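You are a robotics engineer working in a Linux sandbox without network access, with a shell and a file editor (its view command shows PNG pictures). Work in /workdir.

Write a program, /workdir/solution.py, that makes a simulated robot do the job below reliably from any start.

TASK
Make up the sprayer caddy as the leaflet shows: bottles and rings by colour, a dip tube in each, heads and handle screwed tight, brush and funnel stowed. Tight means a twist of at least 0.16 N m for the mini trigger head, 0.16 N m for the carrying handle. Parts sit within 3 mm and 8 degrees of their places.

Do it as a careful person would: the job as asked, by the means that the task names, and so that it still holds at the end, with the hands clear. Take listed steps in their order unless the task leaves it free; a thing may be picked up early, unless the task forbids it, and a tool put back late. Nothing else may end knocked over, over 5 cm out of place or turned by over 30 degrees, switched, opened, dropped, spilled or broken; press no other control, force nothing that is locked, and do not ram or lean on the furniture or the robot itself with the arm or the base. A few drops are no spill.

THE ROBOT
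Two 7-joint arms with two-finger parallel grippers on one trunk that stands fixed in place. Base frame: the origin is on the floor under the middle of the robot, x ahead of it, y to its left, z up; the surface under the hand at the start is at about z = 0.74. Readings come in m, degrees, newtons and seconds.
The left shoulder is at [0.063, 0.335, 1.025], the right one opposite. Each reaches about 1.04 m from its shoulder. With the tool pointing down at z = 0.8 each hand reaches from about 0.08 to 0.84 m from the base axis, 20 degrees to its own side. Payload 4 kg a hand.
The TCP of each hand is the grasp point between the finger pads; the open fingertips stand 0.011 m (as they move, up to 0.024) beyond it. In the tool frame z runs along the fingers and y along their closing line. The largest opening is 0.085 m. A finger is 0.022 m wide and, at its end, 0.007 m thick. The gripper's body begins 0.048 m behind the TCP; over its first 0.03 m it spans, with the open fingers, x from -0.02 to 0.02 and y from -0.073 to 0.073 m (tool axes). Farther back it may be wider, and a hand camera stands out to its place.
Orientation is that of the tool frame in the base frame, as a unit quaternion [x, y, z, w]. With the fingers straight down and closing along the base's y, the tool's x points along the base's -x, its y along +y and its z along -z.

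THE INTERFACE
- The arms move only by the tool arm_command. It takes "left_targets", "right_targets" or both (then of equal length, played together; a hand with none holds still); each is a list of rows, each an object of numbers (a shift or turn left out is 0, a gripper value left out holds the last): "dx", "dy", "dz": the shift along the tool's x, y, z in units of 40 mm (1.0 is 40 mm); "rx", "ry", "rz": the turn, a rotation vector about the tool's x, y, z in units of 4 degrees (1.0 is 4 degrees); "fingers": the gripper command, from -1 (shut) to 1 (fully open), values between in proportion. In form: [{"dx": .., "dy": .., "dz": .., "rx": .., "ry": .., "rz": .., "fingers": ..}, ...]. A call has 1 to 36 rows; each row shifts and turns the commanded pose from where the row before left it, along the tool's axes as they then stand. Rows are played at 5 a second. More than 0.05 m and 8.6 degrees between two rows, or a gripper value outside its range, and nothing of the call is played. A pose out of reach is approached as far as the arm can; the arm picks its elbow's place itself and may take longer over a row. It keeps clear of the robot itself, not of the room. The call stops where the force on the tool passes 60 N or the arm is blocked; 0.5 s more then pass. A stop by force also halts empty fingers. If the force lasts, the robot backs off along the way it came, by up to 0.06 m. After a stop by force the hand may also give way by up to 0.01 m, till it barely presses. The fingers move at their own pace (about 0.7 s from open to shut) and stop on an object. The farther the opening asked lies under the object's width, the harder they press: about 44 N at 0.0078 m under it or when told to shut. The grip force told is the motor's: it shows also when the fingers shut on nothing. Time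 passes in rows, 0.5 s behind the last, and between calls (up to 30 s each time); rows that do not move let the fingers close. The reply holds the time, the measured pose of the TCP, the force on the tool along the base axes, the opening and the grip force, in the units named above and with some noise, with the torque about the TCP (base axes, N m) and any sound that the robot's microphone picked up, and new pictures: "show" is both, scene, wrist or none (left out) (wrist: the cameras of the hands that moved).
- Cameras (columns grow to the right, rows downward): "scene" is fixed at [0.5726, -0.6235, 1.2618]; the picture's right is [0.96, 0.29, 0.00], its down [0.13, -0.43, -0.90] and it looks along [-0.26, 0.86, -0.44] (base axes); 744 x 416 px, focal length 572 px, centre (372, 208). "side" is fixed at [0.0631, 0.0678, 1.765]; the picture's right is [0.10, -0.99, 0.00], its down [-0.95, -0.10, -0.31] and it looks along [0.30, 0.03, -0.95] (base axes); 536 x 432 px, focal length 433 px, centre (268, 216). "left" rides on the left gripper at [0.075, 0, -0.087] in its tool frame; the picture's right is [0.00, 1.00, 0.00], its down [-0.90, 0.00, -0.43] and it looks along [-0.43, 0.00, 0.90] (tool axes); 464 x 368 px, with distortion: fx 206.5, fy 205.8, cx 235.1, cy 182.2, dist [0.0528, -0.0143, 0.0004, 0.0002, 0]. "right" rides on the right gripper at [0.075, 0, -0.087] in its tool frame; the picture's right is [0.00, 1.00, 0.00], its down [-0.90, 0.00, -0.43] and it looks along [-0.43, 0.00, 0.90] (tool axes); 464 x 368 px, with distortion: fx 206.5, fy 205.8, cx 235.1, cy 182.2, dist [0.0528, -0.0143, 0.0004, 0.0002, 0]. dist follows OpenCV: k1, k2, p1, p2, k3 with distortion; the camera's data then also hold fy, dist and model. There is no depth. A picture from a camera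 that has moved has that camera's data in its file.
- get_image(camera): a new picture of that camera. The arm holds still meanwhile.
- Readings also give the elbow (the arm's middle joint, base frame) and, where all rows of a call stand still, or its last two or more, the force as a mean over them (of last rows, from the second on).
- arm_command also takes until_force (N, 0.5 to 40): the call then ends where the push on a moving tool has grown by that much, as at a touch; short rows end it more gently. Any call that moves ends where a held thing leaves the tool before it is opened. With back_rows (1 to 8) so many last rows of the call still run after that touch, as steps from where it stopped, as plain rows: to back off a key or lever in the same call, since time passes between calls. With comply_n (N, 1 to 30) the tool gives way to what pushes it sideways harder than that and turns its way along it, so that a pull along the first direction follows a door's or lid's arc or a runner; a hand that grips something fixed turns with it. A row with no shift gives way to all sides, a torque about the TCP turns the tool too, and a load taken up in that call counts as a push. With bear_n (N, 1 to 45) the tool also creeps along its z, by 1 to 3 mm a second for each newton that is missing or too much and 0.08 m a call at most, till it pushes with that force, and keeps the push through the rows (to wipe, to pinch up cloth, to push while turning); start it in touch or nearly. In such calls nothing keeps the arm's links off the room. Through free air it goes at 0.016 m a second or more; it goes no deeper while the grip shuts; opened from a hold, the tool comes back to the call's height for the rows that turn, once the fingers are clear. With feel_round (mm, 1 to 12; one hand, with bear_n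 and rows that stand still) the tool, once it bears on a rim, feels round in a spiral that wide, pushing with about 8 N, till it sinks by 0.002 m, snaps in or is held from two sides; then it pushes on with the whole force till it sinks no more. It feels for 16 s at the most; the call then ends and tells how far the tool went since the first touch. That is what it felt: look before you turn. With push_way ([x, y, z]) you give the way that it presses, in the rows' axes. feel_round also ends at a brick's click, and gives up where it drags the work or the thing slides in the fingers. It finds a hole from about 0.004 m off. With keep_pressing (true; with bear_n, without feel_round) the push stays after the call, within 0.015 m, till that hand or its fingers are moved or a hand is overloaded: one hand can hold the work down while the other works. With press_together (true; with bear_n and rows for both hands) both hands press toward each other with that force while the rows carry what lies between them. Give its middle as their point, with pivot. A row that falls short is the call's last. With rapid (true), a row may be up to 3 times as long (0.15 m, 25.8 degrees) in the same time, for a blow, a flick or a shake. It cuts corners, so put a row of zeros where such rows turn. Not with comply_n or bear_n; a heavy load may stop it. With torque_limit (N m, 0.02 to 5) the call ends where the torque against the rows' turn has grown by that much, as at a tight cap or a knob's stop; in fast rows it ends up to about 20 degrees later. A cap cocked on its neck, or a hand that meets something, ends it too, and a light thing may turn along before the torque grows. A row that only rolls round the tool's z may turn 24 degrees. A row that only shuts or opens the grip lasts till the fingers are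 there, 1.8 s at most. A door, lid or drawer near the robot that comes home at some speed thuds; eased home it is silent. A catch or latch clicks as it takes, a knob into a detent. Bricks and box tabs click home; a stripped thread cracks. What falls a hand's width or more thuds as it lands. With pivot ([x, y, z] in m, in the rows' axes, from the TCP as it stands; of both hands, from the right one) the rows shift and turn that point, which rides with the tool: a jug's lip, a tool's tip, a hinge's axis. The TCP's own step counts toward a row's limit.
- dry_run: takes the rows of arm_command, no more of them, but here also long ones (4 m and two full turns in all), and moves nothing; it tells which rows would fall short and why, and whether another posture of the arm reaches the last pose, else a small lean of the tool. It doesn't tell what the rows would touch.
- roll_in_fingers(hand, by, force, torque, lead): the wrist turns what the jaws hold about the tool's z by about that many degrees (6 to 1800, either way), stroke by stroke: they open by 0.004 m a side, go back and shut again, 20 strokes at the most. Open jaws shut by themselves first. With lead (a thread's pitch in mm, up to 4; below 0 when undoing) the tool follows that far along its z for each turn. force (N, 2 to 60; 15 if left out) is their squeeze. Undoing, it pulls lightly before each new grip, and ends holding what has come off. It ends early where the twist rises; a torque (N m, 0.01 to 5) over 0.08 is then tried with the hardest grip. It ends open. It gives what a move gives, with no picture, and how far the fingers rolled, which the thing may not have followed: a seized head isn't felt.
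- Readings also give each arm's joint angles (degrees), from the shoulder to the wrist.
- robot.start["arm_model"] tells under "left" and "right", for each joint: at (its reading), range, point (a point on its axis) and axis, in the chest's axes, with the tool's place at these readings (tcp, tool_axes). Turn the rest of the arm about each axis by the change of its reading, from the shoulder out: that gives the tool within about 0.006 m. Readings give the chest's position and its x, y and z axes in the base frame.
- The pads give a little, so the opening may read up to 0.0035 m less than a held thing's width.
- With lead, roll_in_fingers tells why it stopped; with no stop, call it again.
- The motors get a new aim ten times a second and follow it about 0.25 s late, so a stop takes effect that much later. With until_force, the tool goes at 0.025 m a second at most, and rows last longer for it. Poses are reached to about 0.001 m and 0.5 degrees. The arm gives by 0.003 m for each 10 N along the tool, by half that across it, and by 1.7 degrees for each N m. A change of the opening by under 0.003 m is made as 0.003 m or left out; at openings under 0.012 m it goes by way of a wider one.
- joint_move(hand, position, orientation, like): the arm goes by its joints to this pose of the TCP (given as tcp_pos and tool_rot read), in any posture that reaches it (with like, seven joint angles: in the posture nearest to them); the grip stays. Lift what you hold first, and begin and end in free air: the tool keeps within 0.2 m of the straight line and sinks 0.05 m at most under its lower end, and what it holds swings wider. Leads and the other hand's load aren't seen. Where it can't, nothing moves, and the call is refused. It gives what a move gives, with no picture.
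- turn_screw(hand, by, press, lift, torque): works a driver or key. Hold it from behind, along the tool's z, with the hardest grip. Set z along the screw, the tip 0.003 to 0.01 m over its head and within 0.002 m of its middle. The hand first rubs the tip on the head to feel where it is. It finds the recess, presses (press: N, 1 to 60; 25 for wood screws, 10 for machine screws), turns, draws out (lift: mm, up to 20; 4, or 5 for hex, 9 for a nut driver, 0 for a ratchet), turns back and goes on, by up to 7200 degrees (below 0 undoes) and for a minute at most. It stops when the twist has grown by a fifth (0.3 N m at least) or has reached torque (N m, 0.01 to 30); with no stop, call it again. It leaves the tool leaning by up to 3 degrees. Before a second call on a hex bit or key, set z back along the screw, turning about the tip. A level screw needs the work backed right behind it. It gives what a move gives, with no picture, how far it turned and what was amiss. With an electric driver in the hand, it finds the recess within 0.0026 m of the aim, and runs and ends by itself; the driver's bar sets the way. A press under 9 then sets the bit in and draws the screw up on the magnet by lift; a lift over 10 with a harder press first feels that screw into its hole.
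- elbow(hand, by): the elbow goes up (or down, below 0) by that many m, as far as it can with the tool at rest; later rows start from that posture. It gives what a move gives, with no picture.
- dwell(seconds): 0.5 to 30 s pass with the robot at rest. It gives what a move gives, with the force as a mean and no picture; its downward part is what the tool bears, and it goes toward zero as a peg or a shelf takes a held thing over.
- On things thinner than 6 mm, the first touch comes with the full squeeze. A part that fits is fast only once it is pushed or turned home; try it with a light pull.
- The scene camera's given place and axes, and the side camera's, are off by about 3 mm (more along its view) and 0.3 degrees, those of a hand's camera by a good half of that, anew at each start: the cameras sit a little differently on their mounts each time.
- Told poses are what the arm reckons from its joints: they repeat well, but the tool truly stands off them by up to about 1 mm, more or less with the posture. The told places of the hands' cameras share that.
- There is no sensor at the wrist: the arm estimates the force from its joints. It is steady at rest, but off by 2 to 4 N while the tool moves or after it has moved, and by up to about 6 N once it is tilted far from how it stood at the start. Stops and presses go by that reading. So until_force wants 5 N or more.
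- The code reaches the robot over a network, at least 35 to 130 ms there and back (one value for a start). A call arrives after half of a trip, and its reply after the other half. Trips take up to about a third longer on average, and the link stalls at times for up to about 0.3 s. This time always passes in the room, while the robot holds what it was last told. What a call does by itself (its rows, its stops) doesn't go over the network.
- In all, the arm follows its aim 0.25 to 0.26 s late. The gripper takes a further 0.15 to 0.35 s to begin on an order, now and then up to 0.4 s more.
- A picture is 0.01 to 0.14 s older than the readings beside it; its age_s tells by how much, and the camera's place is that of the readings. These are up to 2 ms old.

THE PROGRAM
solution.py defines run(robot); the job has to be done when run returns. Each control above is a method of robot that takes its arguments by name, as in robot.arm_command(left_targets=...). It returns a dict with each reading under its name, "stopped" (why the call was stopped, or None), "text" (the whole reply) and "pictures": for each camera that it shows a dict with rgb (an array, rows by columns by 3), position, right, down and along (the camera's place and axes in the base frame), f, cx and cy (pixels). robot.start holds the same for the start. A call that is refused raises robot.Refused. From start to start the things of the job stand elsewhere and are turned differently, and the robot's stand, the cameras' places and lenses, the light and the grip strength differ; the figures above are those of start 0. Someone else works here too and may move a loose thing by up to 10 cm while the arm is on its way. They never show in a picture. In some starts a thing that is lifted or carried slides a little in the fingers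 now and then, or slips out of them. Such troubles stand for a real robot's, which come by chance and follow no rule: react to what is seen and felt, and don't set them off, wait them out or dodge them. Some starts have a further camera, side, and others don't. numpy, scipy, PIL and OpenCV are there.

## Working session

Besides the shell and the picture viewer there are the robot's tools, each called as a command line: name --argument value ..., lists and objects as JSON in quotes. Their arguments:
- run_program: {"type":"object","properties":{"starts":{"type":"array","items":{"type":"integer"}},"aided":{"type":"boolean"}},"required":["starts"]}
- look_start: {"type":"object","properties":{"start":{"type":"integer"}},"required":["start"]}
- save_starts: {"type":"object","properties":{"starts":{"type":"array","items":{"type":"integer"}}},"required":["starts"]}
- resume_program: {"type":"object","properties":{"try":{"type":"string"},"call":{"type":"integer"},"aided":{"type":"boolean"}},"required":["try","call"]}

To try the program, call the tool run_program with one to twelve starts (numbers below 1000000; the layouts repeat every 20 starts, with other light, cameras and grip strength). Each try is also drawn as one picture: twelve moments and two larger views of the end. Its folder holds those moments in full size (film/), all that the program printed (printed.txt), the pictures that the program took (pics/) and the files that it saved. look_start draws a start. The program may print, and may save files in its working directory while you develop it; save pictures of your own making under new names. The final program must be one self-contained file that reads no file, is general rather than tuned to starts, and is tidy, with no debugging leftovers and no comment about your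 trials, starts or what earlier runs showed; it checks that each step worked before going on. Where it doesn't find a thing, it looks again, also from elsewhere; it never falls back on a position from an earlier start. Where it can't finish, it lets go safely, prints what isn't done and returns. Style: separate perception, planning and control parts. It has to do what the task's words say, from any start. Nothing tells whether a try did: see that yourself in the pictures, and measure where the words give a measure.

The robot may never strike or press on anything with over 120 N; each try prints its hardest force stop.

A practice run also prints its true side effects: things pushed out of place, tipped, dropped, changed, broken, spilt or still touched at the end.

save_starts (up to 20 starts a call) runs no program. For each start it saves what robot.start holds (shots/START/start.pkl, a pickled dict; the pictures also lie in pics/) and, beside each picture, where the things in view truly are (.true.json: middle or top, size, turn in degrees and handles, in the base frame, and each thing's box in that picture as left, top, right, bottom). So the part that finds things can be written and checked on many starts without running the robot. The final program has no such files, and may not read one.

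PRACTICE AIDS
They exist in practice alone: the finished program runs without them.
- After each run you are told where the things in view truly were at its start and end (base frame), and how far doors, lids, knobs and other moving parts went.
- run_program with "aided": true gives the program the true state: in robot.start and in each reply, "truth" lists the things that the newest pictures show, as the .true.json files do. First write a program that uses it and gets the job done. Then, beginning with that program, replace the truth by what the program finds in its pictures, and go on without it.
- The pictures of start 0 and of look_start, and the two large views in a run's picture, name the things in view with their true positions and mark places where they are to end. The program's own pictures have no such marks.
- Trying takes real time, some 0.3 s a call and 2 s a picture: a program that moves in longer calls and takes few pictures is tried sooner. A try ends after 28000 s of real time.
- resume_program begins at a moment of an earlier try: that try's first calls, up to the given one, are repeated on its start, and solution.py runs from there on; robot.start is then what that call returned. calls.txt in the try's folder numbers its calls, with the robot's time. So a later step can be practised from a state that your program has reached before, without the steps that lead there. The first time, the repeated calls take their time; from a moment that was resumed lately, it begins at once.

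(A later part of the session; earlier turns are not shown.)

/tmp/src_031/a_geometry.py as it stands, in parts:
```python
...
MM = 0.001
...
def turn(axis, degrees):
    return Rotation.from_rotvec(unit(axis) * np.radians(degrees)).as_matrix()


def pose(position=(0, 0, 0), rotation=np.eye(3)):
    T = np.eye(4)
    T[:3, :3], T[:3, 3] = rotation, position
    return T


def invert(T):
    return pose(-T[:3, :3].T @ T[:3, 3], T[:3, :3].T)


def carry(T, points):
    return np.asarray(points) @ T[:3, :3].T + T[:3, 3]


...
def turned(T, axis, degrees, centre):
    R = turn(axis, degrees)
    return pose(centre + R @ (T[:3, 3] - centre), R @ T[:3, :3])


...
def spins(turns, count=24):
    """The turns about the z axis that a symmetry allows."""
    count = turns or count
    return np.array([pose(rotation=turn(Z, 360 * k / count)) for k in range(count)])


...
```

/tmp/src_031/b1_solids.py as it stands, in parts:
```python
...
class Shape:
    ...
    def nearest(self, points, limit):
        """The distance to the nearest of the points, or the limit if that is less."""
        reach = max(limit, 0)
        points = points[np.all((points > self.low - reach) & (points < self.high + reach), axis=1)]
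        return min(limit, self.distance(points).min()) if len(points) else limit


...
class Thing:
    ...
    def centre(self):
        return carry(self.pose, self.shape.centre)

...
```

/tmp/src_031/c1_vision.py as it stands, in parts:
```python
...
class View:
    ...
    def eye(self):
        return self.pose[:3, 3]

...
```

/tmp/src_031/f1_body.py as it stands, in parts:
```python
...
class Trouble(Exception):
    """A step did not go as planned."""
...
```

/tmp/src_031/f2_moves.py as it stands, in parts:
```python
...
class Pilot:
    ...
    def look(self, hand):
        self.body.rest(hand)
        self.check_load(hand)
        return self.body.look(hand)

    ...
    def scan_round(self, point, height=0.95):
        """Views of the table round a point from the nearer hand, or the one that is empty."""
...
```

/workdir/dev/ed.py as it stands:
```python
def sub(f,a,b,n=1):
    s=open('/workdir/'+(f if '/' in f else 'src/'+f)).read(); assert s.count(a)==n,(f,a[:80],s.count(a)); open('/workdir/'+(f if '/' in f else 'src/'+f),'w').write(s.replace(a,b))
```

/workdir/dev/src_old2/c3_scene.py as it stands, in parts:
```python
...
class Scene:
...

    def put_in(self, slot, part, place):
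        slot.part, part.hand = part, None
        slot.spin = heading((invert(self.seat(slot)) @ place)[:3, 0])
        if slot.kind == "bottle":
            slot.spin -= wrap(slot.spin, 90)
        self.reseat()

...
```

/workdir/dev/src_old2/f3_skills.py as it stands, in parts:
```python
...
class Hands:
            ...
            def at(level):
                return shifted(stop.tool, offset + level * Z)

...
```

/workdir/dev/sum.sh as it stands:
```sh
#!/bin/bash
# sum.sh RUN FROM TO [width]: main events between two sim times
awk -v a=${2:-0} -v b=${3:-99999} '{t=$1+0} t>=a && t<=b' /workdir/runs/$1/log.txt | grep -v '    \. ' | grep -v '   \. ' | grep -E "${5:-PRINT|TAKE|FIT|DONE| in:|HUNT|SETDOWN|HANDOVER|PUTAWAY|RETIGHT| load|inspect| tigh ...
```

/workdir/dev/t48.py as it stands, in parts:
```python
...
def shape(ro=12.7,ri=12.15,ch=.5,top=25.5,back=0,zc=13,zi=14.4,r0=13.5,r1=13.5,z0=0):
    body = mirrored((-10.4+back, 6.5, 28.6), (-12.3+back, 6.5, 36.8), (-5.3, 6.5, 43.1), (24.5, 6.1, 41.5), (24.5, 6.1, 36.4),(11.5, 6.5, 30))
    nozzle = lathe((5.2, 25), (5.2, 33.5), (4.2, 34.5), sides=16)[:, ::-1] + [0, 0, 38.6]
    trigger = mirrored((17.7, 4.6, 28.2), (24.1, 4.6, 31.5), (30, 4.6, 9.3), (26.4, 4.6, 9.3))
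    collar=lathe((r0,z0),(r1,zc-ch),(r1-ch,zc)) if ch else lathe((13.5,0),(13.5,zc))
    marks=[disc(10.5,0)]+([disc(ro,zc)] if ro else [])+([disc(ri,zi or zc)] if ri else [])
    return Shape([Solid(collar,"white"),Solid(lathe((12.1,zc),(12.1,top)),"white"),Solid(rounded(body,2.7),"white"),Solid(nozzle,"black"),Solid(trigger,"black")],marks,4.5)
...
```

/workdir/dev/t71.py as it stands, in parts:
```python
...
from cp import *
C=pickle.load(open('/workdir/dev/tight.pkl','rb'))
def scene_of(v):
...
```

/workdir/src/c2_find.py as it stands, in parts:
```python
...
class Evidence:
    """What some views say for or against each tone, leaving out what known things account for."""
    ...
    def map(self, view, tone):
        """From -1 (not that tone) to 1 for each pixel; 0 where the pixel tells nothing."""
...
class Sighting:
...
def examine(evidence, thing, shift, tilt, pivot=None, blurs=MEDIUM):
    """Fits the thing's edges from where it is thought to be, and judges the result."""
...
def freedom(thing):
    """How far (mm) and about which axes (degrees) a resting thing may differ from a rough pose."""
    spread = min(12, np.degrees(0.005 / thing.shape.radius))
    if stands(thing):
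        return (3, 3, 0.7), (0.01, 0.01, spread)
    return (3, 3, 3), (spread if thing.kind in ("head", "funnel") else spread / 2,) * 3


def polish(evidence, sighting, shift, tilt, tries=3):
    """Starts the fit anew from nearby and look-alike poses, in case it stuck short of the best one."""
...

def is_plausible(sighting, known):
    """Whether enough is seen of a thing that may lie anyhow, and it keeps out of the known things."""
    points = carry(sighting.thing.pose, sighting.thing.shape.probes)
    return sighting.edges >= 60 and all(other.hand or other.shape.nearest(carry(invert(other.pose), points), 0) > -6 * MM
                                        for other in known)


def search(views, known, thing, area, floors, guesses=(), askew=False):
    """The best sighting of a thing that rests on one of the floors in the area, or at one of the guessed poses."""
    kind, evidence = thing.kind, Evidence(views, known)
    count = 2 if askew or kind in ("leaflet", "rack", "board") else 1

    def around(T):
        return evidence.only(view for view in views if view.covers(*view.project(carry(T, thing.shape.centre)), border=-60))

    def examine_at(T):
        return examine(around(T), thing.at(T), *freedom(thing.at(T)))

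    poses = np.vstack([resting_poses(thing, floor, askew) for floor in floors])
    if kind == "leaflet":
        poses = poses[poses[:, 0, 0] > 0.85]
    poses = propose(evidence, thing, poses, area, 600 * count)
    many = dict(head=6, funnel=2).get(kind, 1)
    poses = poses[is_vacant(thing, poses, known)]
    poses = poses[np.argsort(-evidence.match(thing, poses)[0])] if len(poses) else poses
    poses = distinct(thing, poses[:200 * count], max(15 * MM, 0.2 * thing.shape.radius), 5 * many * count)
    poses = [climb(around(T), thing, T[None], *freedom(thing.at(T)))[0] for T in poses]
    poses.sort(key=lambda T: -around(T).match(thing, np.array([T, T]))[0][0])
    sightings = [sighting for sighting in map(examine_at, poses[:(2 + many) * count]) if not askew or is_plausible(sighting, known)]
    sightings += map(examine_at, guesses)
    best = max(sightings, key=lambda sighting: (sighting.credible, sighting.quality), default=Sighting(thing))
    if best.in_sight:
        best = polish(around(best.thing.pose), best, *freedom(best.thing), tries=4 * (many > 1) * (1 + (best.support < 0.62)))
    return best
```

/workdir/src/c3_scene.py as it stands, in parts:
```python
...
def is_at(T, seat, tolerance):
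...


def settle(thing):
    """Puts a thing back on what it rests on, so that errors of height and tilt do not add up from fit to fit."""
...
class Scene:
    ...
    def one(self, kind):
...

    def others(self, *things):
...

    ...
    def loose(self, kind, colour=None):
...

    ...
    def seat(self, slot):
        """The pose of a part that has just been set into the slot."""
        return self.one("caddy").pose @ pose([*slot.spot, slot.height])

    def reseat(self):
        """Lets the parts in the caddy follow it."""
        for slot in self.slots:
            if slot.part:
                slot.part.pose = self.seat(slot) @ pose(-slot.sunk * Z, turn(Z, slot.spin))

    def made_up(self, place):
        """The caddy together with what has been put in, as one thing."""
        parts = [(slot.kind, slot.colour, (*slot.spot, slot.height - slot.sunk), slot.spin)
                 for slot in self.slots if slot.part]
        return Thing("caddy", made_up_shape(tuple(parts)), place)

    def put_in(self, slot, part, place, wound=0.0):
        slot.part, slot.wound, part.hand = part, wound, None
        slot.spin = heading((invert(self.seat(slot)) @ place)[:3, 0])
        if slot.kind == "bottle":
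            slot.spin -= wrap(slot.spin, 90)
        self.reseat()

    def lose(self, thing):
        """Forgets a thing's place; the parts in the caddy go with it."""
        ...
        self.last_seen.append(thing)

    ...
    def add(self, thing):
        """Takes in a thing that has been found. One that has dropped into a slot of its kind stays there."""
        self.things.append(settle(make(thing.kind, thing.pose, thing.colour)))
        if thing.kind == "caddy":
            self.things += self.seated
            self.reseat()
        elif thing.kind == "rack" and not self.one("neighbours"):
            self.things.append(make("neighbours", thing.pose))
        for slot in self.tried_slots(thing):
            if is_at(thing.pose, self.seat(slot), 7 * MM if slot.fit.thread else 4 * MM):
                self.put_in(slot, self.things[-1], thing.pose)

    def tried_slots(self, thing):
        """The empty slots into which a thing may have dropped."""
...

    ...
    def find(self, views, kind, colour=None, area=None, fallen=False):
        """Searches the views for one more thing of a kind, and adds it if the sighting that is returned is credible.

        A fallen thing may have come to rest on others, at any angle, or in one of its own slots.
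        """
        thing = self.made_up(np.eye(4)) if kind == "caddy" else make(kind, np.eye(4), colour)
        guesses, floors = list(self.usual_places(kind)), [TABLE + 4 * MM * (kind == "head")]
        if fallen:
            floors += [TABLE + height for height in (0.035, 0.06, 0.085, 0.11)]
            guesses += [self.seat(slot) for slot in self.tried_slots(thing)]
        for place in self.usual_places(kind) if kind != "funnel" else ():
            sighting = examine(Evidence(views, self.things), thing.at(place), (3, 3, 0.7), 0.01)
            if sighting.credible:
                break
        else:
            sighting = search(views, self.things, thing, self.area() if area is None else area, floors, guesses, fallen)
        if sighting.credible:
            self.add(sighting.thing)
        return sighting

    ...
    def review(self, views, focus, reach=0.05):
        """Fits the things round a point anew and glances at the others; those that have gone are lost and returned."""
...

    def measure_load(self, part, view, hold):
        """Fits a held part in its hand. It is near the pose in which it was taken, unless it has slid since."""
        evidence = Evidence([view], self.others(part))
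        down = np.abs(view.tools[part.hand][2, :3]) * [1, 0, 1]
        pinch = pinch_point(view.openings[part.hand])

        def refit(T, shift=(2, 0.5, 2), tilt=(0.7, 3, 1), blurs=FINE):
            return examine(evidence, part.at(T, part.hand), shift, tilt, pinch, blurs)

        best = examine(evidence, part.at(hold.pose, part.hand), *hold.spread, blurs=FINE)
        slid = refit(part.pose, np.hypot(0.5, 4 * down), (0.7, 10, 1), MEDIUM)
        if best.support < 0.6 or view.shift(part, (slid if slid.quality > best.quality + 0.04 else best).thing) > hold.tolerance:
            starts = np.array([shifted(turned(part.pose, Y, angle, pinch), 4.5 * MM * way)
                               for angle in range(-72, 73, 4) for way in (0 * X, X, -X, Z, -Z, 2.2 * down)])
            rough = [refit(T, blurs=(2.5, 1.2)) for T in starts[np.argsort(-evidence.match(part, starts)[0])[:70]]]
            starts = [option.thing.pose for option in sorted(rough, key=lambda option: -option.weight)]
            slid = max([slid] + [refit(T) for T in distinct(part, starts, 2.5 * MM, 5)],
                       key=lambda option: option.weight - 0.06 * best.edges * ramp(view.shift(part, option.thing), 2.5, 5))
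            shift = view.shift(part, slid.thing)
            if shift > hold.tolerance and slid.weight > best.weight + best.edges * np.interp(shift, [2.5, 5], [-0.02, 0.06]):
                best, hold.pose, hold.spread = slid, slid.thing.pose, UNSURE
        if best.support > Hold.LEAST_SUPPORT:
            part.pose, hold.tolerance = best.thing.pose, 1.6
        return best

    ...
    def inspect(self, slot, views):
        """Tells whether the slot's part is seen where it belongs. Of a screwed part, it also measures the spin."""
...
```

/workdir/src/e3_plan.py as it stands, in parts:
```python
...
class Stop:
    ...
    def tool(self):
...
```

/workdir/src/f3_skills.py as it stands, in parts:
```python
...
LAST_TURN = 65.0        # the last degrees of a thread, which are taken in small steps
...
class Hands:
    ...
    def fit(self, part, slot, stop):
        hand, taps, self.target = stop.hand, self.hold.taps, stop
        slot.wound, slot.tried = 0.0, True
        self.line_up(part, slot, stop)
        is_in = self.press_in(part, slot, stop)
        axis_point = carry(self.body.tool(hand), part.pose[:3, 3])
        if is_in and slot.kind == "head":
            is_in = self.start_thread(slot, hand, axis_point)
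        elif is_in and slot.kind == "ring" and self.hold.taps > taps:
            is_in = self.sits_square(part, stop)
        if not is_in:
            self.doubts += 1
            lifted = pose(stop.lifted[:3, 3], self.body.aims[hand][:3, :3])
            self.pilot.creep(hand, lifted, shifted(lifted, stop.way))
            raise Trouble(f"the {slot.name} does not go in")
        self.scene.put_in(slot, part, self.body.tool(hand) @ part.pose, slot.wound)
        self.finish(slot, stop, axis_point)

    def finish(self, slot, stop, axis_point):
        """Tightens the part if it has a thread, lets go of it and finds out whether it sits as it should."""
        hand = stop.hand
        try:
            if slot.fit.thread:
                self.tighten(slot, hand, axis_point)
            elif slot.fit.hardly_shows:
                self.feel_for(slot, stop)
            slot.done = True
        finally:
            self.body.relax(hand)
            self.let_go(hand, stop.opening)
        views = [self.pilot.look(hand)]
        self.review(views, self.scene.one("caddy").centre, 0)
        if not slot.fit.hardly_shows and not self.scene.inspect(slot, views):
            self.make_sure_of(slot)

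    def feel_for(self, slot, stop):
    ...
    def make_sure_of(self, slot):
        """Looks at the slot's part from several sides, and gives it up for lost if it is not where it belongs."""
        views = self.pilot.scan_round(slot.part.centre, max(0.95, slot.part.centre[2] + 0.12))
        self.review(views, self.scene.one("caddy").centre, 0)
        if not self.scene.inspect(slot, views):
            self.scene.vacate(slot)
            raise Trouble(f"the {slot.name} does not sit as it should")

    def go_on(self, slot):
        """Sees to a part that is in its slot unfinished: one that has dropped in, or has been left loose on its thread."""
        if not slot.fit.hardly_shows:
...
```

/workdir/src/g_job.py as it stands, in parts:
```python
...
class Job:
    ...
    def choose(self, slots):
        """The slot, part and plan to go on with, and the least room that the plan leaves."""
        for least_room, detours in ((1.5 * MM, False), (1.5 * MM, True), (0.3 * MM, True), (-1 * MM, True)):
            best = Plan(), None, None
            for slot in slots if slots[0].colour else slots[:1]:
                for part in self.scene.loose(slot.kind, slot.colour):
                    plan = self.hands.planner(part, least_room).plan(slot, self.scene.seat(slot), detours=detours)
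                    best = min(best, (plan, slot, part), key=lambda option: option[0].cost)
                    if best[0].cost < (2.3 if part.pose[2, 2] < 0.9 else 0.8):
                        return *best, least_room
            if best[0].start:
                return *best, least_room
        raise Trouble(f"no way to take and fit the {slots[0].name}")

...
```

```bash
cd /workdir; cp -r src /tmp/src_032; grep -n "def spins" -A6 src/*.py; cat > /tmp/e.py <<'E'
import sys; sys.path.insert(0,'/workdir/dev')
from ed import sub
sub('src/c3_scene.py','''    def put_in(self, slot, part, place, wound=0.0):
        slot.part, slot.wound, part.hand = part, wound, None
''','''    def put_in(self, slot, part, place):
        slot.part, part.hand = part, None
''')
sub('src/c3_scene.py','''        return self.one("caddy").pose @ pose([*slot.spot, slot.height])

    def reseat(self):
        """Lets the parts in the caddy follow it."""
        for slot in self.slots:
            if slot.part:
                slot.part.pose = self.seat(slot) @ pose(-slot.sunk * Z, turn(Z, slot.spin))
''','''        return self.one("caddy").pose @ pose([*slot.spot, slot.height])

    def berth(self, slot):
        """The pose of the slot's part after the turns that it has been given."""
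        return self.seat(slot) @ pose(-slot.sunk * Z, turn(Z, slot.spin))

    def reseat(self):
        """Lets the parts in the caddy follow it."""
        for slot in self.slots:
            if slot.part:
                slot.part.pose = self.berth(slot)
''')
sub('src/c3_scene.py','is_at(thing.pose, self.seat(slot), 7 * MM','is_at(thing.pose, self.berth(slot), 7 * MM')
sub('src/c3_scene.py','''            guesses += [self.seat(slot) for slot in self.tried_slots(thing)]
''','''            guesses += [self.berth(slot) @ spin for slot in self.tried_slots(thing)
                        for spin in (spins(0) if slot.fit.thread else [np.eye(4)])]
''')
sub('src/c3_scene.py','''    def measure_load(self, part, view, hold):''','''    def follow_caddy(self, slot, views, axis_point):
        """Catches up with the turn that the caddy may have made along with the slot's tight thread."""
        caddy = self.one("caddy")
        self.reseat()
        whole, evidence = self.made_up(caddy.pose), Evidence(views, self.others(caddy, *self.seated))
        best = max((examine(evidence, whole.at(turned(caddy.pose, Z, -angle, axis_point)), *freedom(caddy))
                    for angle in range(0, 26, 5)), key=lambda sighting: sighting.support)
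        if best.support > 0.45:
            caddy.pose = settle(best.thing).pose
            self.put_in(slot, slot.part, slot.part.pose)

    def measure_load(self, part, view, hold):''')
sub('src/f3_skills.py','''self.body.tool(hand) @ part.pose, slot.wound)''','''self.body.tool(hand) @ part.pose)''')
sub('src/f3_skills.py','''        views = [self.pilot.look(hand)]
        self.review(views, self.scene.one("caddy").centre, 0)
        if not slot.fit.hardly_shows''','''        views = [self.pilot.look(hand)]
        if slot.fit.thread:
            self.scene.follow_caddy(slot, views, axis_point)
        self.review(views, self.scene.one("caddy").centre, 0)
        if not slot.fit.hardly_shows''')
sub('src/f3_skills.py','''        """Looks at the slot's part from several sides, and gives it up for lost if it is not where it belongs."""
        views = self.pilot.scan_round(slot.part.centre, max(0.95, slot.part.centre[2] + 0.12))
        self.review(views, self.scene.one("caddy").centre, 0)
        if not self.scene.inspect(slot, views):
''','''        """Looks at the slot's part from several sides, and gives it up for lost if it is not where it belongs.

        A part that has run down the whole of its thread and has got tight there is sure to be in its place.
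        """
        views = self.pilot.scan_round(slot.part.centre, max(0.95, slot.part.centre[2] + 0.12))
        self.review(views, self.scene.one("caddy").centre, 0)
        is_home = slot.done and slot.fit.thread and slot.to_go < LAST_TURN
        if not self.scene.inspect(slot, views) and not is_home:
''')
sub('src/c2_find.py','''def is_plausible(sighting, known):
    """Whether enough is seen of a thing that may lie anyhow, and it keeps out of the known things."""
    points = carry(sighting.thing.pose, sighting.thing.shape.probes)
    return sighting.edges >= 60 and all(other.hand or other.shape.nearest(carry(invert(other.pose), points), 0) > -6 * MM
                                        for other in known)
''','''def keeps_out(thing, known):
    """Whether a thing reaches into none of the known things."""
    points = carry(thing.pose, thing.shape.probes)
    return all(other.hand or other.shape.nearest(carry(invert(other.pose), points), 0) > -6 * MM for other in known)
''')
sub('src/c2_find.py','''        return examine(around(T), thing.at(T), *freedom(thing.at(T)))

''','''        return examine(around(T), thing.at(T), *freedom(thing.at(T)))

    def is_plausible(sighting):
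        return sighting.edges >= 60 and (not askew or keeps_out(sighting.thing, known))

''')
sub('src/c2_find.py','''    sightings = [sighting for sighting in map(examine_at, poses[:(2 + many) * count]) if not askew or is_plausible(sighting, known)]
    sightings += map(examine_at, guesses)
''','''    sightings = [*filter(is_plausible, map(examine_at, poses[:(2 + many) * count])), *map(examine_at, guesses)]
''')
sub('src/c2_find.py','''        best = polish(around(best.thing.pose), best, *freedom(best.thing), tries=4 * (many > 1) * (1 + (best.support < 0.62)))
    return best''','''        better = polish(around(best.thing.pose), best, *freedom(best.thing), tries=4 * (many > 1) * (1 + (best.support < 0.62)))
        best = better if better.edges >= min(60, best.edges) else best
    return best''')
sub('src/g_job.py','''                return *best, least_room
        raise Trouble(f"no way to take''','''                return *best, least_room
        for part in self.scene.loose(slots[0].kind, slots[0].colour):       # it may have been mistaken: look for it anew
            self.scene.lose(part)
        raise Trouble(f"no way to take''')
E
python3 /tmp/e.py; grep -n "put_in\|is_plausible" src/*.py dev/h.py; cat src/f2_moves.py
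```

```text
src/a_geometry.py:88:def spins(turns, count=24):
src/a_geometry.py-89-    """The turns about the z axis that a symmetry allows."""
src/a_geometry.py-90-    count = turns or count
src/a_geometry.py-91-    return np.array([pose(rotation=turn(Z, 360 * k / count)) for k in range(count)])
src/a_geometry.py-92-
src/a_geometry.py-93-
src/a_geometry.py-94-def orthonormal(R):
src/c2_find.py:300:    def is_plausible(sighting):
src/c2_find.py:313:    sightings = [*filter(is_plausible, map(examine_at, poses[:(2 + many) * count])), *map(examine_at, guesses)]
src/c3_scene.py:120:    def put_in(self, slot, part, place):
src/c3_scene.py:147:                self.put_in(slot, self.things[-1], thing.pose)
src/c3_scene.py:229:            self.put_in(slot, slot.part, slot.part.pose)
src/f3_skills.py:282:        self.scene.put_in(slot, part, self.body.tool(hand) @ part.pose)
# ======================================================================================
# Control: getting about and looking round
# ======================================================================================

GUARD = 12.0        # the push, in newtons, at which a move among the things gives up
PITCHED = turn(Y, -25) @ FACING         # the hand's camera looks straight down


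class Pilot:
    """Moves the hands along planned routes and takes the pictures that the scene needs."""

    def __init__(self, body, scene):
        self.body, self.scene = body, scene

    def posture(self, hand):
        return Posture(self.body.joints(hand), self.body.tool(hand), self.body.opening(hand), self.scene.load(hand))

    def space(self, hand):
        arm, other = self.body.arms[OTHER[hand]], self.posture(OTHER[hand])
        return Space(self.body.arms[hand], self.scene.resting + other.bodies(), self.scene.bench,
                     np.vstack([arm.balls(other.joints)[0], arm.trunk]))

    def check_load(self, hand):
        part = self.scene.load(hand)
        if part and not self.body.holds(hand):
            raise Trouble(f"the {part.name} slipped out of the {hand} hand")

    def creep(self, hand, *stops, still=0):
        """A straight move that gives up at a touch."""
        arrived = self.body.move(hand, *stops, step=0.01, still=still, until_force=GUARD)
        self.check_load(hand)
        if not arrived:
            raise Trouble(f"the {hand} hand met something on its way")

    def route(self, hand, goal):
        return Router(self.space(hand), self.posture(hand), goal).find()

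    def follow(self, hand, legs):
        posture = self.posture(hand)
        for leg in legs:
            start, end = self.body.tool(hand), leg.poses[-1]
            if leg.postures is not None:
                arrived = self.body.move_joints(hand, leg.poses, leg.postures)
            elif posture.lowest(end) < min(OPEN_AIR, posture.lowest(start) + 0.02):
                arrived = self.body.move(hand, end, step=0.01, until_force=GUARD)
            else:
                arrived = self.body.move(hand, end, step=0.03 if posture.lowest(start) < OPEN_AIR else 0.045)
            self.check_load(hand)
            if not arrived or gap(self.body.tool(hand), end) > 0.01:
                raise Trouble(f"the {hand} hand was held up on its way")

    def rise(self, hand):
        """Lifts a hand that is down among the things by a little; False if it is above them already."""
        is_low = self.posture(hand).lowest(self.body.tool(hand)) < OPEN_AIR
        if is_low:
            self.creep(hand, shifted(self.body.tool(hand), 0.04 * Z))
        return is_low

    def travel(self, hand, goal):
        legs = self.route(hand, goal)
        if legs is None and self.rise(hand):
            legs = self.route(hand, goal)
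        if legs is None:
            raise Trouble(f"no free route for the {hand} hand")
        self.follow(hand, legs)

    def park(self, hand):
        if gap(self.body.tool(hand), PARKED[hand]) > 0.01:
            self.travel(hand, PARKED[hand])

    def look(self, hand):
        self.body.rest(hand)
        self.check_load(hand)
        return self.body.look(hand)

    def reach_any(self, hand, tools):
        """Moves the hand to the first of the tool poses that it can get to; False if there is none."""
        space, posture = self.space(hand), self.posture(hand)
        q, margins = self.body.arms[hand].solve(tools)
        for T, usable in zip(tools, (margins > 2) & (space.elbow_room(q) > 0.012)):
            if usable and space.carrying(T, posture.opening, posture.load) > Router.MARGIN:
                legs = self.route(hand, T)
                if legs is not None:
                    self.follow(hand, legs)
                    return True
        return False

    def look_from(self, hand, tools):
        return self.look(hand) if self.reach_any(hand, tools) else None

    def overlook(self, hand, tool, point):
        """Views (one or none) from straight above a point, with the hand turned as it will be for its work there."""
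        aside = (point - carry(tool, CAMERA[:3, 3])) * [1, 1, 0]
        rise = max(0.02, OPEN_AIR + 0.005 - self.posture(hand).lowest(tool))
        view = self.look_from(hand, [shifted(tool, share * aside + (rise + more) * Z)
                                     for share in (1, 0.6, 0) for more in (0, 0.03, 0.06)])
        return [view] if view else []

    def scan(self, hand, stations):
        """Views from those of the stations (x, y, z, rotation) that the hand can get to, or near to."""
        views = []
        for *place, rotation in stations:
            inward = unit([0.45 - place[0], self.body.arms[hand].shoulder[1] / 2 - place[1], 0])
            views.append(self.look_from(hand, [pose(place + pull * inward + rise * Z, rotation)
                                               for pull in (0, 0.04, 0.08) for rise in (0, 0.03, 0.06)]))
        return [view for view in views if view]

    def scan_table(self):
        """Views of the whole table from both hands, which also calibrate their cameras."""
        left = min(0.33, self.scene.bench.wall - 0.1)
        stations = dict(left=[(0.375, left, 1.02, FACING), (0.49, left, 1.0, PITCHED), (0.49, 0.18, 1.0, PITCHED), (0.375, 0.18, 1.02, FACING)],
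                        right=[(0.375, -0.22, 1.02, FACING), (0.51, -0.22, 1.0, PITCHED), (0.51, -0.02, 1.0, PITCHED), (0.375, -0.02, 1.02, FACING)])
        views = []
        for hand in HANDS:
            self.park(OTHER[hand])
            if not self.scene.load(hand):
                self.body.grip(hand, WIDEST)
            views += self.scan(hand, stations[hand])
        return views

    def scan_round(self, point, height=0.95):
        """Views of the table round a point from the nearer hand, or the one that is empty."""
        hand = min(HANDS, key=lambda hand: abs(self.body.arms[hand].shoulder[1] - point[1]) + 0.3 * bool(self.scene.load(hand)))
        self.park(OTHER[hand])
        if not self.scene.load(hand):
            self.body.grip(hand, WIDEST)
        x, y = np.clip(point[:2], [0.3, -0.25], [0.62, self.scene.bench.wall - 0.12])
        return self.scan(hand, [(x + dx, y + dy, height, FACING) for dx, dy in ((-0.07, -0.06), (0.03, 0.0), (-0.07, 0.06))])
```

```bash
cd /workdir; for s in 45 46 47 48 49 50 51 52 56; do echo "== $s"; grep PRINT runs/032_start$s/log.txt | cut -c1-140; done; dev/sum.sh 032_start49 1110 1200 170; dev/sum.sh 032_start50 1625 1720 170
```

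```text
== 45
739s c484 u72 PRINT Trouble: the head at the green pocket does not go in.
1595s c941 u106 PRINT Trouble: the funnel slipped out of the right hand.
1756s c1040 u121 PRINT The caddy is made up.
== 46
826s c523 u84 PRINT Not where it was: head.
1628s c951 u127 PRINT The caddy is made up.
== 47
1612s c933 u126 PRINT The caddy is made up.
== 48
1598s c936 u122 PRINT The caddy is made up.
== 49
387s c256 u54 PRINT Trouble: the ring at the red pocket does not go in.
1133s c703 u100 PRINT Not where it was: head.
1138s c707 u104 PRINT Trouble: no free route for the right hand.
1602s c961 u132 PRINT The caddy is made up.
== 50
234s c144 u40 PRINT Trouble: the blue bottle slipped out of the left hand.
379s c241 u48 PRINT Trouble: the ring at the green pocket does not go in.
387s c251 u49 PRINT Trouble: the green ring has tipped in the fingers.
909s c596 u81 PRINT Trouble: the head at the green pocket does not go in.
1040s c670 u86 PRINT Trouble: the right hand did not get hold of the head.
1663s c993 u117 PRINT Trouble: no free route for the left hand.
1952s c1144 u132 PRINT The caddy is made up.
== 51
782s c500 u77 PRINT Not where it was: head.
1620s c962 u122 PRINT The caddy is made up.
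== 52
638s c408 u80 PRINT Not where it was: head.
1650s c959 u134 PRINT The caddy is made up.
== 56
232s c143 u41 PRINT Trouble: the blue bottle slipped out of the left hand.
997s c621 u89 PRINT Trouble: the left hand does not see the head where it is held out.
1206s c734 u99 PRINT Trouble: the head slipped out of the left hand.
1757s c1042 u134 PRINT The caddy is made up.
1112s c693 u98  tight head from 125 turned 722 spin 14
1118s c698 u98  inspect head at the red pocket True m-0.24 s0.76 d[-0.2  0.8 -0.2] r[-0.   0.3  0. ]  v138 ov156
1118s c698 u98 DONE head at the red pocket
1118s c698 u100 TAKE head right tilt 29 w27 at [ 0.5432 -0.0369  0.7781] cost 0.14 open 0.041 rise 0.016 0.0015
1133s c703 u100 PRINT Not where it was: head.
1133s c703 u102 TAKE head right tilt 32 w27 at [ 0.5456 -0.0491  0.7797] cost 0.07 open 0.041 rise 0.016 0.0015
1138s c707 u104 PRINT Trouble: no free route for the right hand.
1159s c719 u105 TAKE head right tilt 6 w50 at [ 0.5918 -0.0315  0.7691] cost 0.53 open 0.064 rise 0.016 0.0015
1178s c734 u106  load head m-0.47 s0.62 d[ 1.1 -0.7 -0.1] r[ 2.   3.5 -2. ] [-37.3 -10.5  17.6]  v146  px2.9 ov162
1178s c734 u106 HANDOVER head left [ 0.5147 -0.0258  0.9914] 0.30
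1187s c738 u106  load head m0.05 s0.66 d[ 0.1 -1.5 -0.4] r[ 1.9  2.1 -0.9] [-38.3 -11.3  17.3]  v147  px1.3 ov163
1194s c745 u107  offered head m0.11 s0.64 d[-0.7 -0.4  1.7] r[2.4 2.2 1.1] v149 ov164
1628s c972 u113  tight head from 20 turned 745 spin -116
1634s c977 u113  inspect head at the yellow pocket True m0.03 s0.78 d[-0.4  0.1  0.8] r[ 0.9  1.3 -0. ]  v176 ov184
1634s c977 u113 DONE head at the yellow pocket
1634s c977 u114 TAKE handle left tilt 5 w14 at [0.6906 0.4115 0.7777] cost 0.07 open 0.028 rise 0.016 0.0015
1659s c992 u115  load handle m0.51 s0.80 d[0.2 1.1 1. ] r[-0.5  0.7 -0.2] [-76.2   1.1  19.5]  v179  px1.7 ov187
1659s c992 u115 HANDOVER handle right [0.5201 0.0749 0.941 ] 0.12
1663s c993 u117 PRINT Trouble: no free route for the left hand.
1666s c995 u118 HANDOVER handle right [0.4601 0.1308 0.952 ] 0.20
1670s c998 u118  load handle m0.48 s0.77 d[0.1 1.6 0.8] r[-0.7  0.8 -0.1] [-76.2   1.6  19.3]  v180  px1.2 ov188
1683s c1005 u118  offered handle m0.12 s0.68 d[3.1 0.6 2.7] r[-1.   0.2 -0.6] v182 ov189
1697s c1013 u118  load handle m0.41 s0.72 d[-0.5  0.5  0.7] r[-0.1 -0.4 -0. ] [ -0.5   0.5 156.2]  v183  px0.9 ov190
1697s c1013 u118 FIT handle right tilt 0 w16 at [0.5763 0.1    0.9377] cost 0.25 open 0.030 rise 0.020
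1698s c1014 u118 REFUSED joint_move it found no way there; nothing moved
1706s c1016 u118 REFUSED joint_move it found no way there; nothing moved
```

```bash
cd /workdir; cat src/e1_space.py src/f1_body.py
```

```text
# ======================================================================================
# Planning: free space and routes through it
# ======================================================================================

HANDS = ("left", "right")
OTHER = dict(left="right", right="left")
FAR = 0.02              # more room than this makes no difference
FACING = turn(Z, 180) @ DOWN     # fingers down, with the last joint in the middle of its range
PARKED = {hand: pose([0.56, y, 1.42], turn(Y, -50) @ FACING) for hand, y in dict(left=0.345, right=-0.345).items()}
OPEN_AIR = TABLE + 0.125         # nothing loose stands higher than this, apart from the caddy's own parts


def whole_hand(opening):
    return hand_shape(round(opening, 3))


def advanced(T, distance):
    """The tool pose moved along its own fingers."""
    return shifted(T, distance * T[:3, 2])


def line(A, B, step=0.045, degrees=7.5):
    """Poses from just after A up to B, no farther apart than the given steps."""
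    count = int(max(1, np.ceil(gap(A, B) / step), np.ceil(turn_between(A, B) / degrees)))
    return [blend(A, B, (k + 1) / count) for k in range(count)]


def sideways(A, B):
    """How far a hand's outer parts swing between two poses, not counting straight up and down."""
    return np.linalg.norm(A[:2, 3] - B[:2, 3]) + 0.1 * np.radians(turn_between(A, B)) + 0.1 * abs(A[2, 3] - B[2, 3])


def separation(shape, T, things, limit=FAR):
    """How near a shape comes to the things; negative where it enters one."""
    if things:
        back = invert(T)
        distances = shape.distance(carry(back, [thing.centre for thing in things]))
        for distance, thing in zip(distances, things):
            if distance < thing.shape.radius + limit and limit > -2 * MM:
                relative = back @ thing.pose
                limit = shape.nearest(carry(relative, thing.shape.probes), limit)
                limit = thing.shape.nearest(carry(invert(relative), shape.probes), limit)
    return limit


@dataclass
class Posture:
    """How an arm stands, and what its hand holds."""
    joints: np.ndarray
    tool: np.ndarray
    opening: float
    load: Thing = None

    def bodies(self):
        """The hand and its load as things in the base frame."""
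        hand = Thing("gripper", whole_hand(self.opening), self.tool)
        return [hand] + ([self.load.at(self.tool @ self.load.pose)] if self.load else [])

    def lowest(self, tool):
        """The height of the lowest point of hand and load at a tool pose."""
        bodies = replace(self, tool=tool).bodies()
        return min(carry(body.pose, body.shape.corners)[:, 2].min() for body in bodies)


class Space:
    """The room as one arm meets it: table, wall, the robot's stand, things and the other arm."""

    STAND = 0.13        # the hands stay ahead of this x
    SLACK = 4 * MM      # by which the wall may be nearer than it seems

    def __init__(self, arm, things, bench, other_balls):
        self.arm, self.things, self.bench, self.balls = arm, list(things), bench, other_balls

    def bounds(self, shape, poses):
        """For each pose, the room to the table, the wall and the stand."""
        corners = shape.corners @ poses[..., :3, :3].swapaxes(-1, -2) + poses[..., None, :3, 3]
        low, high = [self.STAND, -np.inf, TABLE - 1.5 * MM], [np.inf, self.bench.wall - self.SLACK, np.inf]
        return np.minimum(corners - low, high - corners).min(axis=(-1, -2))

    def room(self, shape, T, also=()):
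        to_arm = shape.distance(carry(invert(T), self.balls)).min() - Arm.GIRTH
        return separation(shape, T, self.things + list(also), min(FAR, self.bounds(shape, T), to_arm))

    def elbow_room(self, q):
        """For each posture, how near the arm's links come to anything."""
        balls = self.arm.balls(q)
        room = np.minimum(self.bench.wall - self.SLACK - balls[..., 1], balls[..., 2] - TABLE)
        room = np.minimum(room, np.linalg.norm(balls[:, :, None] - self.balls, axis=3).min(axis=2) - Arm.GIRTH)
        for thing in self.things:
            near = np.linalg.norm(balls - thing.centre, axis=2) < thing.shape.radius + Arm.GIRTH + FAR
            room[near] = np.minimum(room[near], thing.shape.distance(carry(invert(thing.pose), balls[near])))
        return room.min(axis=1) - Arm.GIRTH

    def carrying(self, T, opening, load):
        """The room round a hand and its load."""
        room = self.room(whole_hand(opening), T)
        return min(room, self.room(load.shape, T @ load.pose)) if load else room


@dataclass
class Leg:
    """A stretch of a route: tool poses to be passed in rows or, with their postures, by the joints."""
    poses: list
    postures: np.ndarray = None


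class Router:
    """Finds a way for a hand, with what it holds, from where it is to a goal."""

    MARGIN = 0.015

    def __init__(self, space, start, goal):
        self.space, self.arm, self.start, self.goal = space, space.arm, start, goal
        self.keep_over_table = start.load is not None       # so that a load that slips does not fall to the floor
        self.relaxed = self.arm.solve(goal)[0][0]
        self.ends = [(T, self._room(T)) for T in (start.tool, goal)]
        self.least_elbow_room = min(0.012, space.elbow_room([start.joints, self.relaxed]).min() - 2 * MM)
        self.least_margin = min(0, self.arm.margin(start.joints) - 1)

    def _room(self, T):
        return self.space.carrying(T, self.start.opening, self.start.load)

    def _clear(self, poses, postures):
        if (postures is None or self.arm.margin(postures).min() < self.least_margin
                or self.space.elbow_room(postures).min() < self.least_elbow_room):
            return False
        for T in poses[::2] + poses[1::2]:
            needed = min([self.MARGIN] + [0.7 * room - 1.5 * MM + 0.15 * sideways(T, end) for end, room in self.ends])
            if self._room(T) < needed:
                return False
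        return True

    def _over_table(self, poses):
        if not self.keep_over_table:
            return True
        xs = [carry(T, self.start.load.centre)[0] for T in poses]
        return min(xs) > min(self.space.bench.bears_from + 0.07, xs[0], xs[-1]) - 0.015

    def _by_rows(self, q, A, B):
        poses = line(A, B, 0.015, 6)
        postures = self.arm.follow(q, poses)
        return (Leg(line(A, B)), postures[-1]) if self._clear(poses, postures) else None

    def _by_joints(self, q, A, B):
        (end,), (margin,) = self.arm.solve(B)
        postures = np.linspace(q, end, 3 + int(max(np.abs(end - q).max() / 5, gap(A, B) / 0.02)))[1:]
        poses = list(self.arm.forward(postures)[0])
        sinks = min(T[2, 3] for T in poses) < min(A[2, 3], B[2, 3]) - 0.04
        if margin < 0 or sinks or not self._over_table([A, *poses]) or not self._clear(poses, postures):
            return None
        return Leg(poses[:-1] + [B], postures), end

    def _through(self, waypoints):
        """Straight up, across and straight down; the crossing goes by the joints where rows would twist the arm."""
        legs, q, stops = [], self.start.joints, [self.start.tool, *waypoints, self.goal]
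        for k, (A, B) in enumerate(zip(stops, stops[1:])):
            crossing = 0 < k < len(stops) - 2
            if gap(A, B) < 1e-6 and turn_between(A, B) < 1e-3 and not crossing:
                continue
            found = self._by_rows(q, A, B)
            if crossing and (found is None or np.abs(found[1] - self.arm.solve(B)[0][0]).max() > 22):
                for_now = found if k < len(stops) - 3 else None       # a later crossing can still untwist the arm
                found = min(self._room(A), self._room(B)) >= self.MARGIN and self._by_joints(q, A, B) or for_now
            if found is None:
                return None
            legs.append(found[0])
            q = found[1]
        return legs

    def _can_be_at(self, T, from_start):
        if self.space.bounds(whole_hand(self.start.opening), T) < self.MARGIN:
            return False
        if not from_start:
            return self.arm.solve(T)[1][0] > 2
        postures = self.arm.follow(self.start.joints, line(self.start.tool, T))
        return postures is not None and self.arm.margin(postures[-1]) > min(2, self.arm.margin(self.start.joints) - 1)

    def _raised(self, height):
        """Start and goal, lifted until hand and load are above the height, and drawn in if that is out of reach."""
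        ends = []
        for T in self.start.tool, self.goal:
            rise = max(0.0, height - self.start.lowest(T))
            inward = unit(([0.42, self.arm.shoulder[1] / 2, 0] - T[:3, 3]) * [1, 1, 0])
            options = [shifted(T, rise * Z + pull * inward) for pull in (0, 0.03, 0.06, 0.1, 0.15)]
            ends.append(next((option for option in options if self._can_be_at(option, not ends)), options[0]))
        return ends

    def find(self):
        """The legs of a route, or None."""
        for height in (0.0, 0.87, 0.91, 0.95, 1.0):
            legs = self._through(self._raised(height) if height else [self.start.tool, self.goal])
            if legs:
                return legs
        random = np.random.default_rng(0)
        for _ in range(24):
            ends = self._raised(random.uniform(0.88, 1.02))
            share = random.uniform(0, 1)
            halfway = self.arm.forward((1 - share) * self.start.joints + share * self.relaxed)[0][0]
            place = [0.42, self.arm.shoulder[1] / 2, 1.08] + random.uniform(-1, 1, 3) * [0.08, 0.12, 0.06]
            legs = self._through([ends[0], pose(place, halfway[:3, :3]), ends[1]])
            if legs:
                return legs
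        if self.keep_over_table:
            self.keep_over_table = False
            return self.find()
        return None
# ======================================================================================
# Control: the robot's calls
# ======================================================================================

class Trouble(Exception):
    """A step did not go as planned."""


class Body:
    """The robot's arms, grippers and cameras, with their latest readings."""

    ROW = dict(dx=0.04, dy=0.04, dz=0.04, rx=4.0, ry=4.0, rz=4.0)     # the units of a row
    GIVE = 0.33 * MM                                                   # of the arm along the tool, for each newton

    def __init__(self, robot):
        self.robot, self.readings = robot, robot.start
        self.arms = {hand: Arm(robot.start["arm_model"][hand], robot.start) for hand in HANDS}
        self.mounts = {hand: np.eye(4) for hand in HANDS}
        self.aims = {hand: self.tool(hand) for hand in HANDS}
        self.table_colours = {}

    def tool(self, hand):
        return pose(self.readings[f"{hand}_tcp_pos"], Rotation.from_quat(self.readings[f"{hand}_tool_rot"]).as_matrix())

    def joints(self, hand):
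        return np.array(self.readings[f"{hand}_joint angles"])

    def opening(self, hand):
        return min(self.readings[f"{hand}_opening"], WIDEST)

    def twist(self, hand):
        """The torque that works against a tightening turn."""
        return self.readings[f"{hand}_torque"][2]

    def push(self, hand):
        return self.readings[f"{hand}_force"][2]

    def holds(self, hand):
        return self.readings[f"{hand}_grasp_force"] > 6 and self.opening(hand) > 0.7 * MM

    def command(self, hand, rows, **options):
        """Plays rows of any number; False if something stopped them."""
        for first in range(0, len(rows), 36):
            self.readings = self.robot.arm_command(**{f"{hand}_targets": rows[first:first + 36]}, **options)
            if self.readings["stopped"]:
                return False
        return True

    def track(self, hand, goal, pressing=False):
        """Keeps track of the commanded pose, from which the next rows count. The arm stands a little off it."""
        tool = self.tool(hand)
        if pressing:
            self.aims[hand] = pose([*goal[:2, 3], tool[2, 3] - self.GIVE * self.push(hand)],
                                   turn(Z, heading(tool[:3, 0]) - heading(goal[:3, 0])) @ goal[:3, :3])
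        elif self.readings["stopped"] or gap(goal, tool) > 1.5 * MM or turn_between(goal, tool) > 1:
            self.aims[hand] = tool
        else:
            self.aims[hand] = blend(goal, tool, 0.3)

    def play(self, hand, poses, still=0, **options):
        """Moves the tool through poses, one row each, and then waits for some rows."""
        rows, poses = [], [self.aims[hand], *poses]
        for A, B in zip(poses, poses[1:]):
            step = invert(A) @ B
            amounts = [*step[:3, 3], *np.degrees(rotation_vector(step[:3, :3]))]
            rows.append({name: float(amount / size) for (name, size), amount in zip(self.ROW.items(), amounts)})
        arrived = self.command(hand, rows + [dict(dx=0.0)] * still, **options)
        self.track(hand, poses[-1], "bear_n" in options)
        return arrived

    def move(self, hand, *stops, step=0.045, **options):
        """Moves the tool in straight lines through the stops."""
        poses = [T for A, B in zip([self.aims[hand], *stops], stops) for T in line(A, B, step)]
        return self.play(hand, poses, **options)

    def move_joints(self, hand, poses, postures):
        """Moves the arm by its joints. A way that the robot refuses is halved, since rows would let the elbow stray."""
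        goal, half = poses[-1], len(poses) // 2
        try:
            self.readings = self.robot.joint_move(hand=hand, position=goal[:3, 3].tolist(), like=postures[-1].tolist(),
                                                  orientation=Rotation.from_matrix(goal[:3, :3]).as_quat().tolist())
        except self.robot.Refused:
            if half < 2:
                return self.move(hand, *poses)
            return self.move_joints(hand, poses[:half], postures[:half]) and self.move_joints(hand, poses[half:], postures[half:])
        self.track(hand, goal)
        return not self.readings["stopped"]

    def grip(self, hand, opening):
        self.command(hand, [dict(fingers=float(np.clip(2 * opening / WIDEST - 1, -1, 1)))])

    def rest(self, hand):
        self.play(hand, [], still=2)

    def relax(self, hand):
        """Ends a push or a twist."""
        self.move(hand, self.tool(hand))

    def view(self, camera, picture):
        view = View(picture, self.mounts.get(camera, np.eye(4)), camera if camera in HANDS else None,
                    {hand: self.tool(hand) for hand in HANDS}, {hand: self.opening(hand) for hand in HANDS},
                    self.table_colours.get(camera))
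        self.table_colours[camera] = view.table_colour
        return view

    def look(self, camera):
        return self.view(camera, self.robot.get_image(camera=camera)["pictures"][camera])

    def calibrate(self, hand, views):
        """Corrects the hand camera's place, also in the views that are given."""
        error = mount_error(views)
        self.mounts[hand] = self.mounts[hand] @ error
        return error
```

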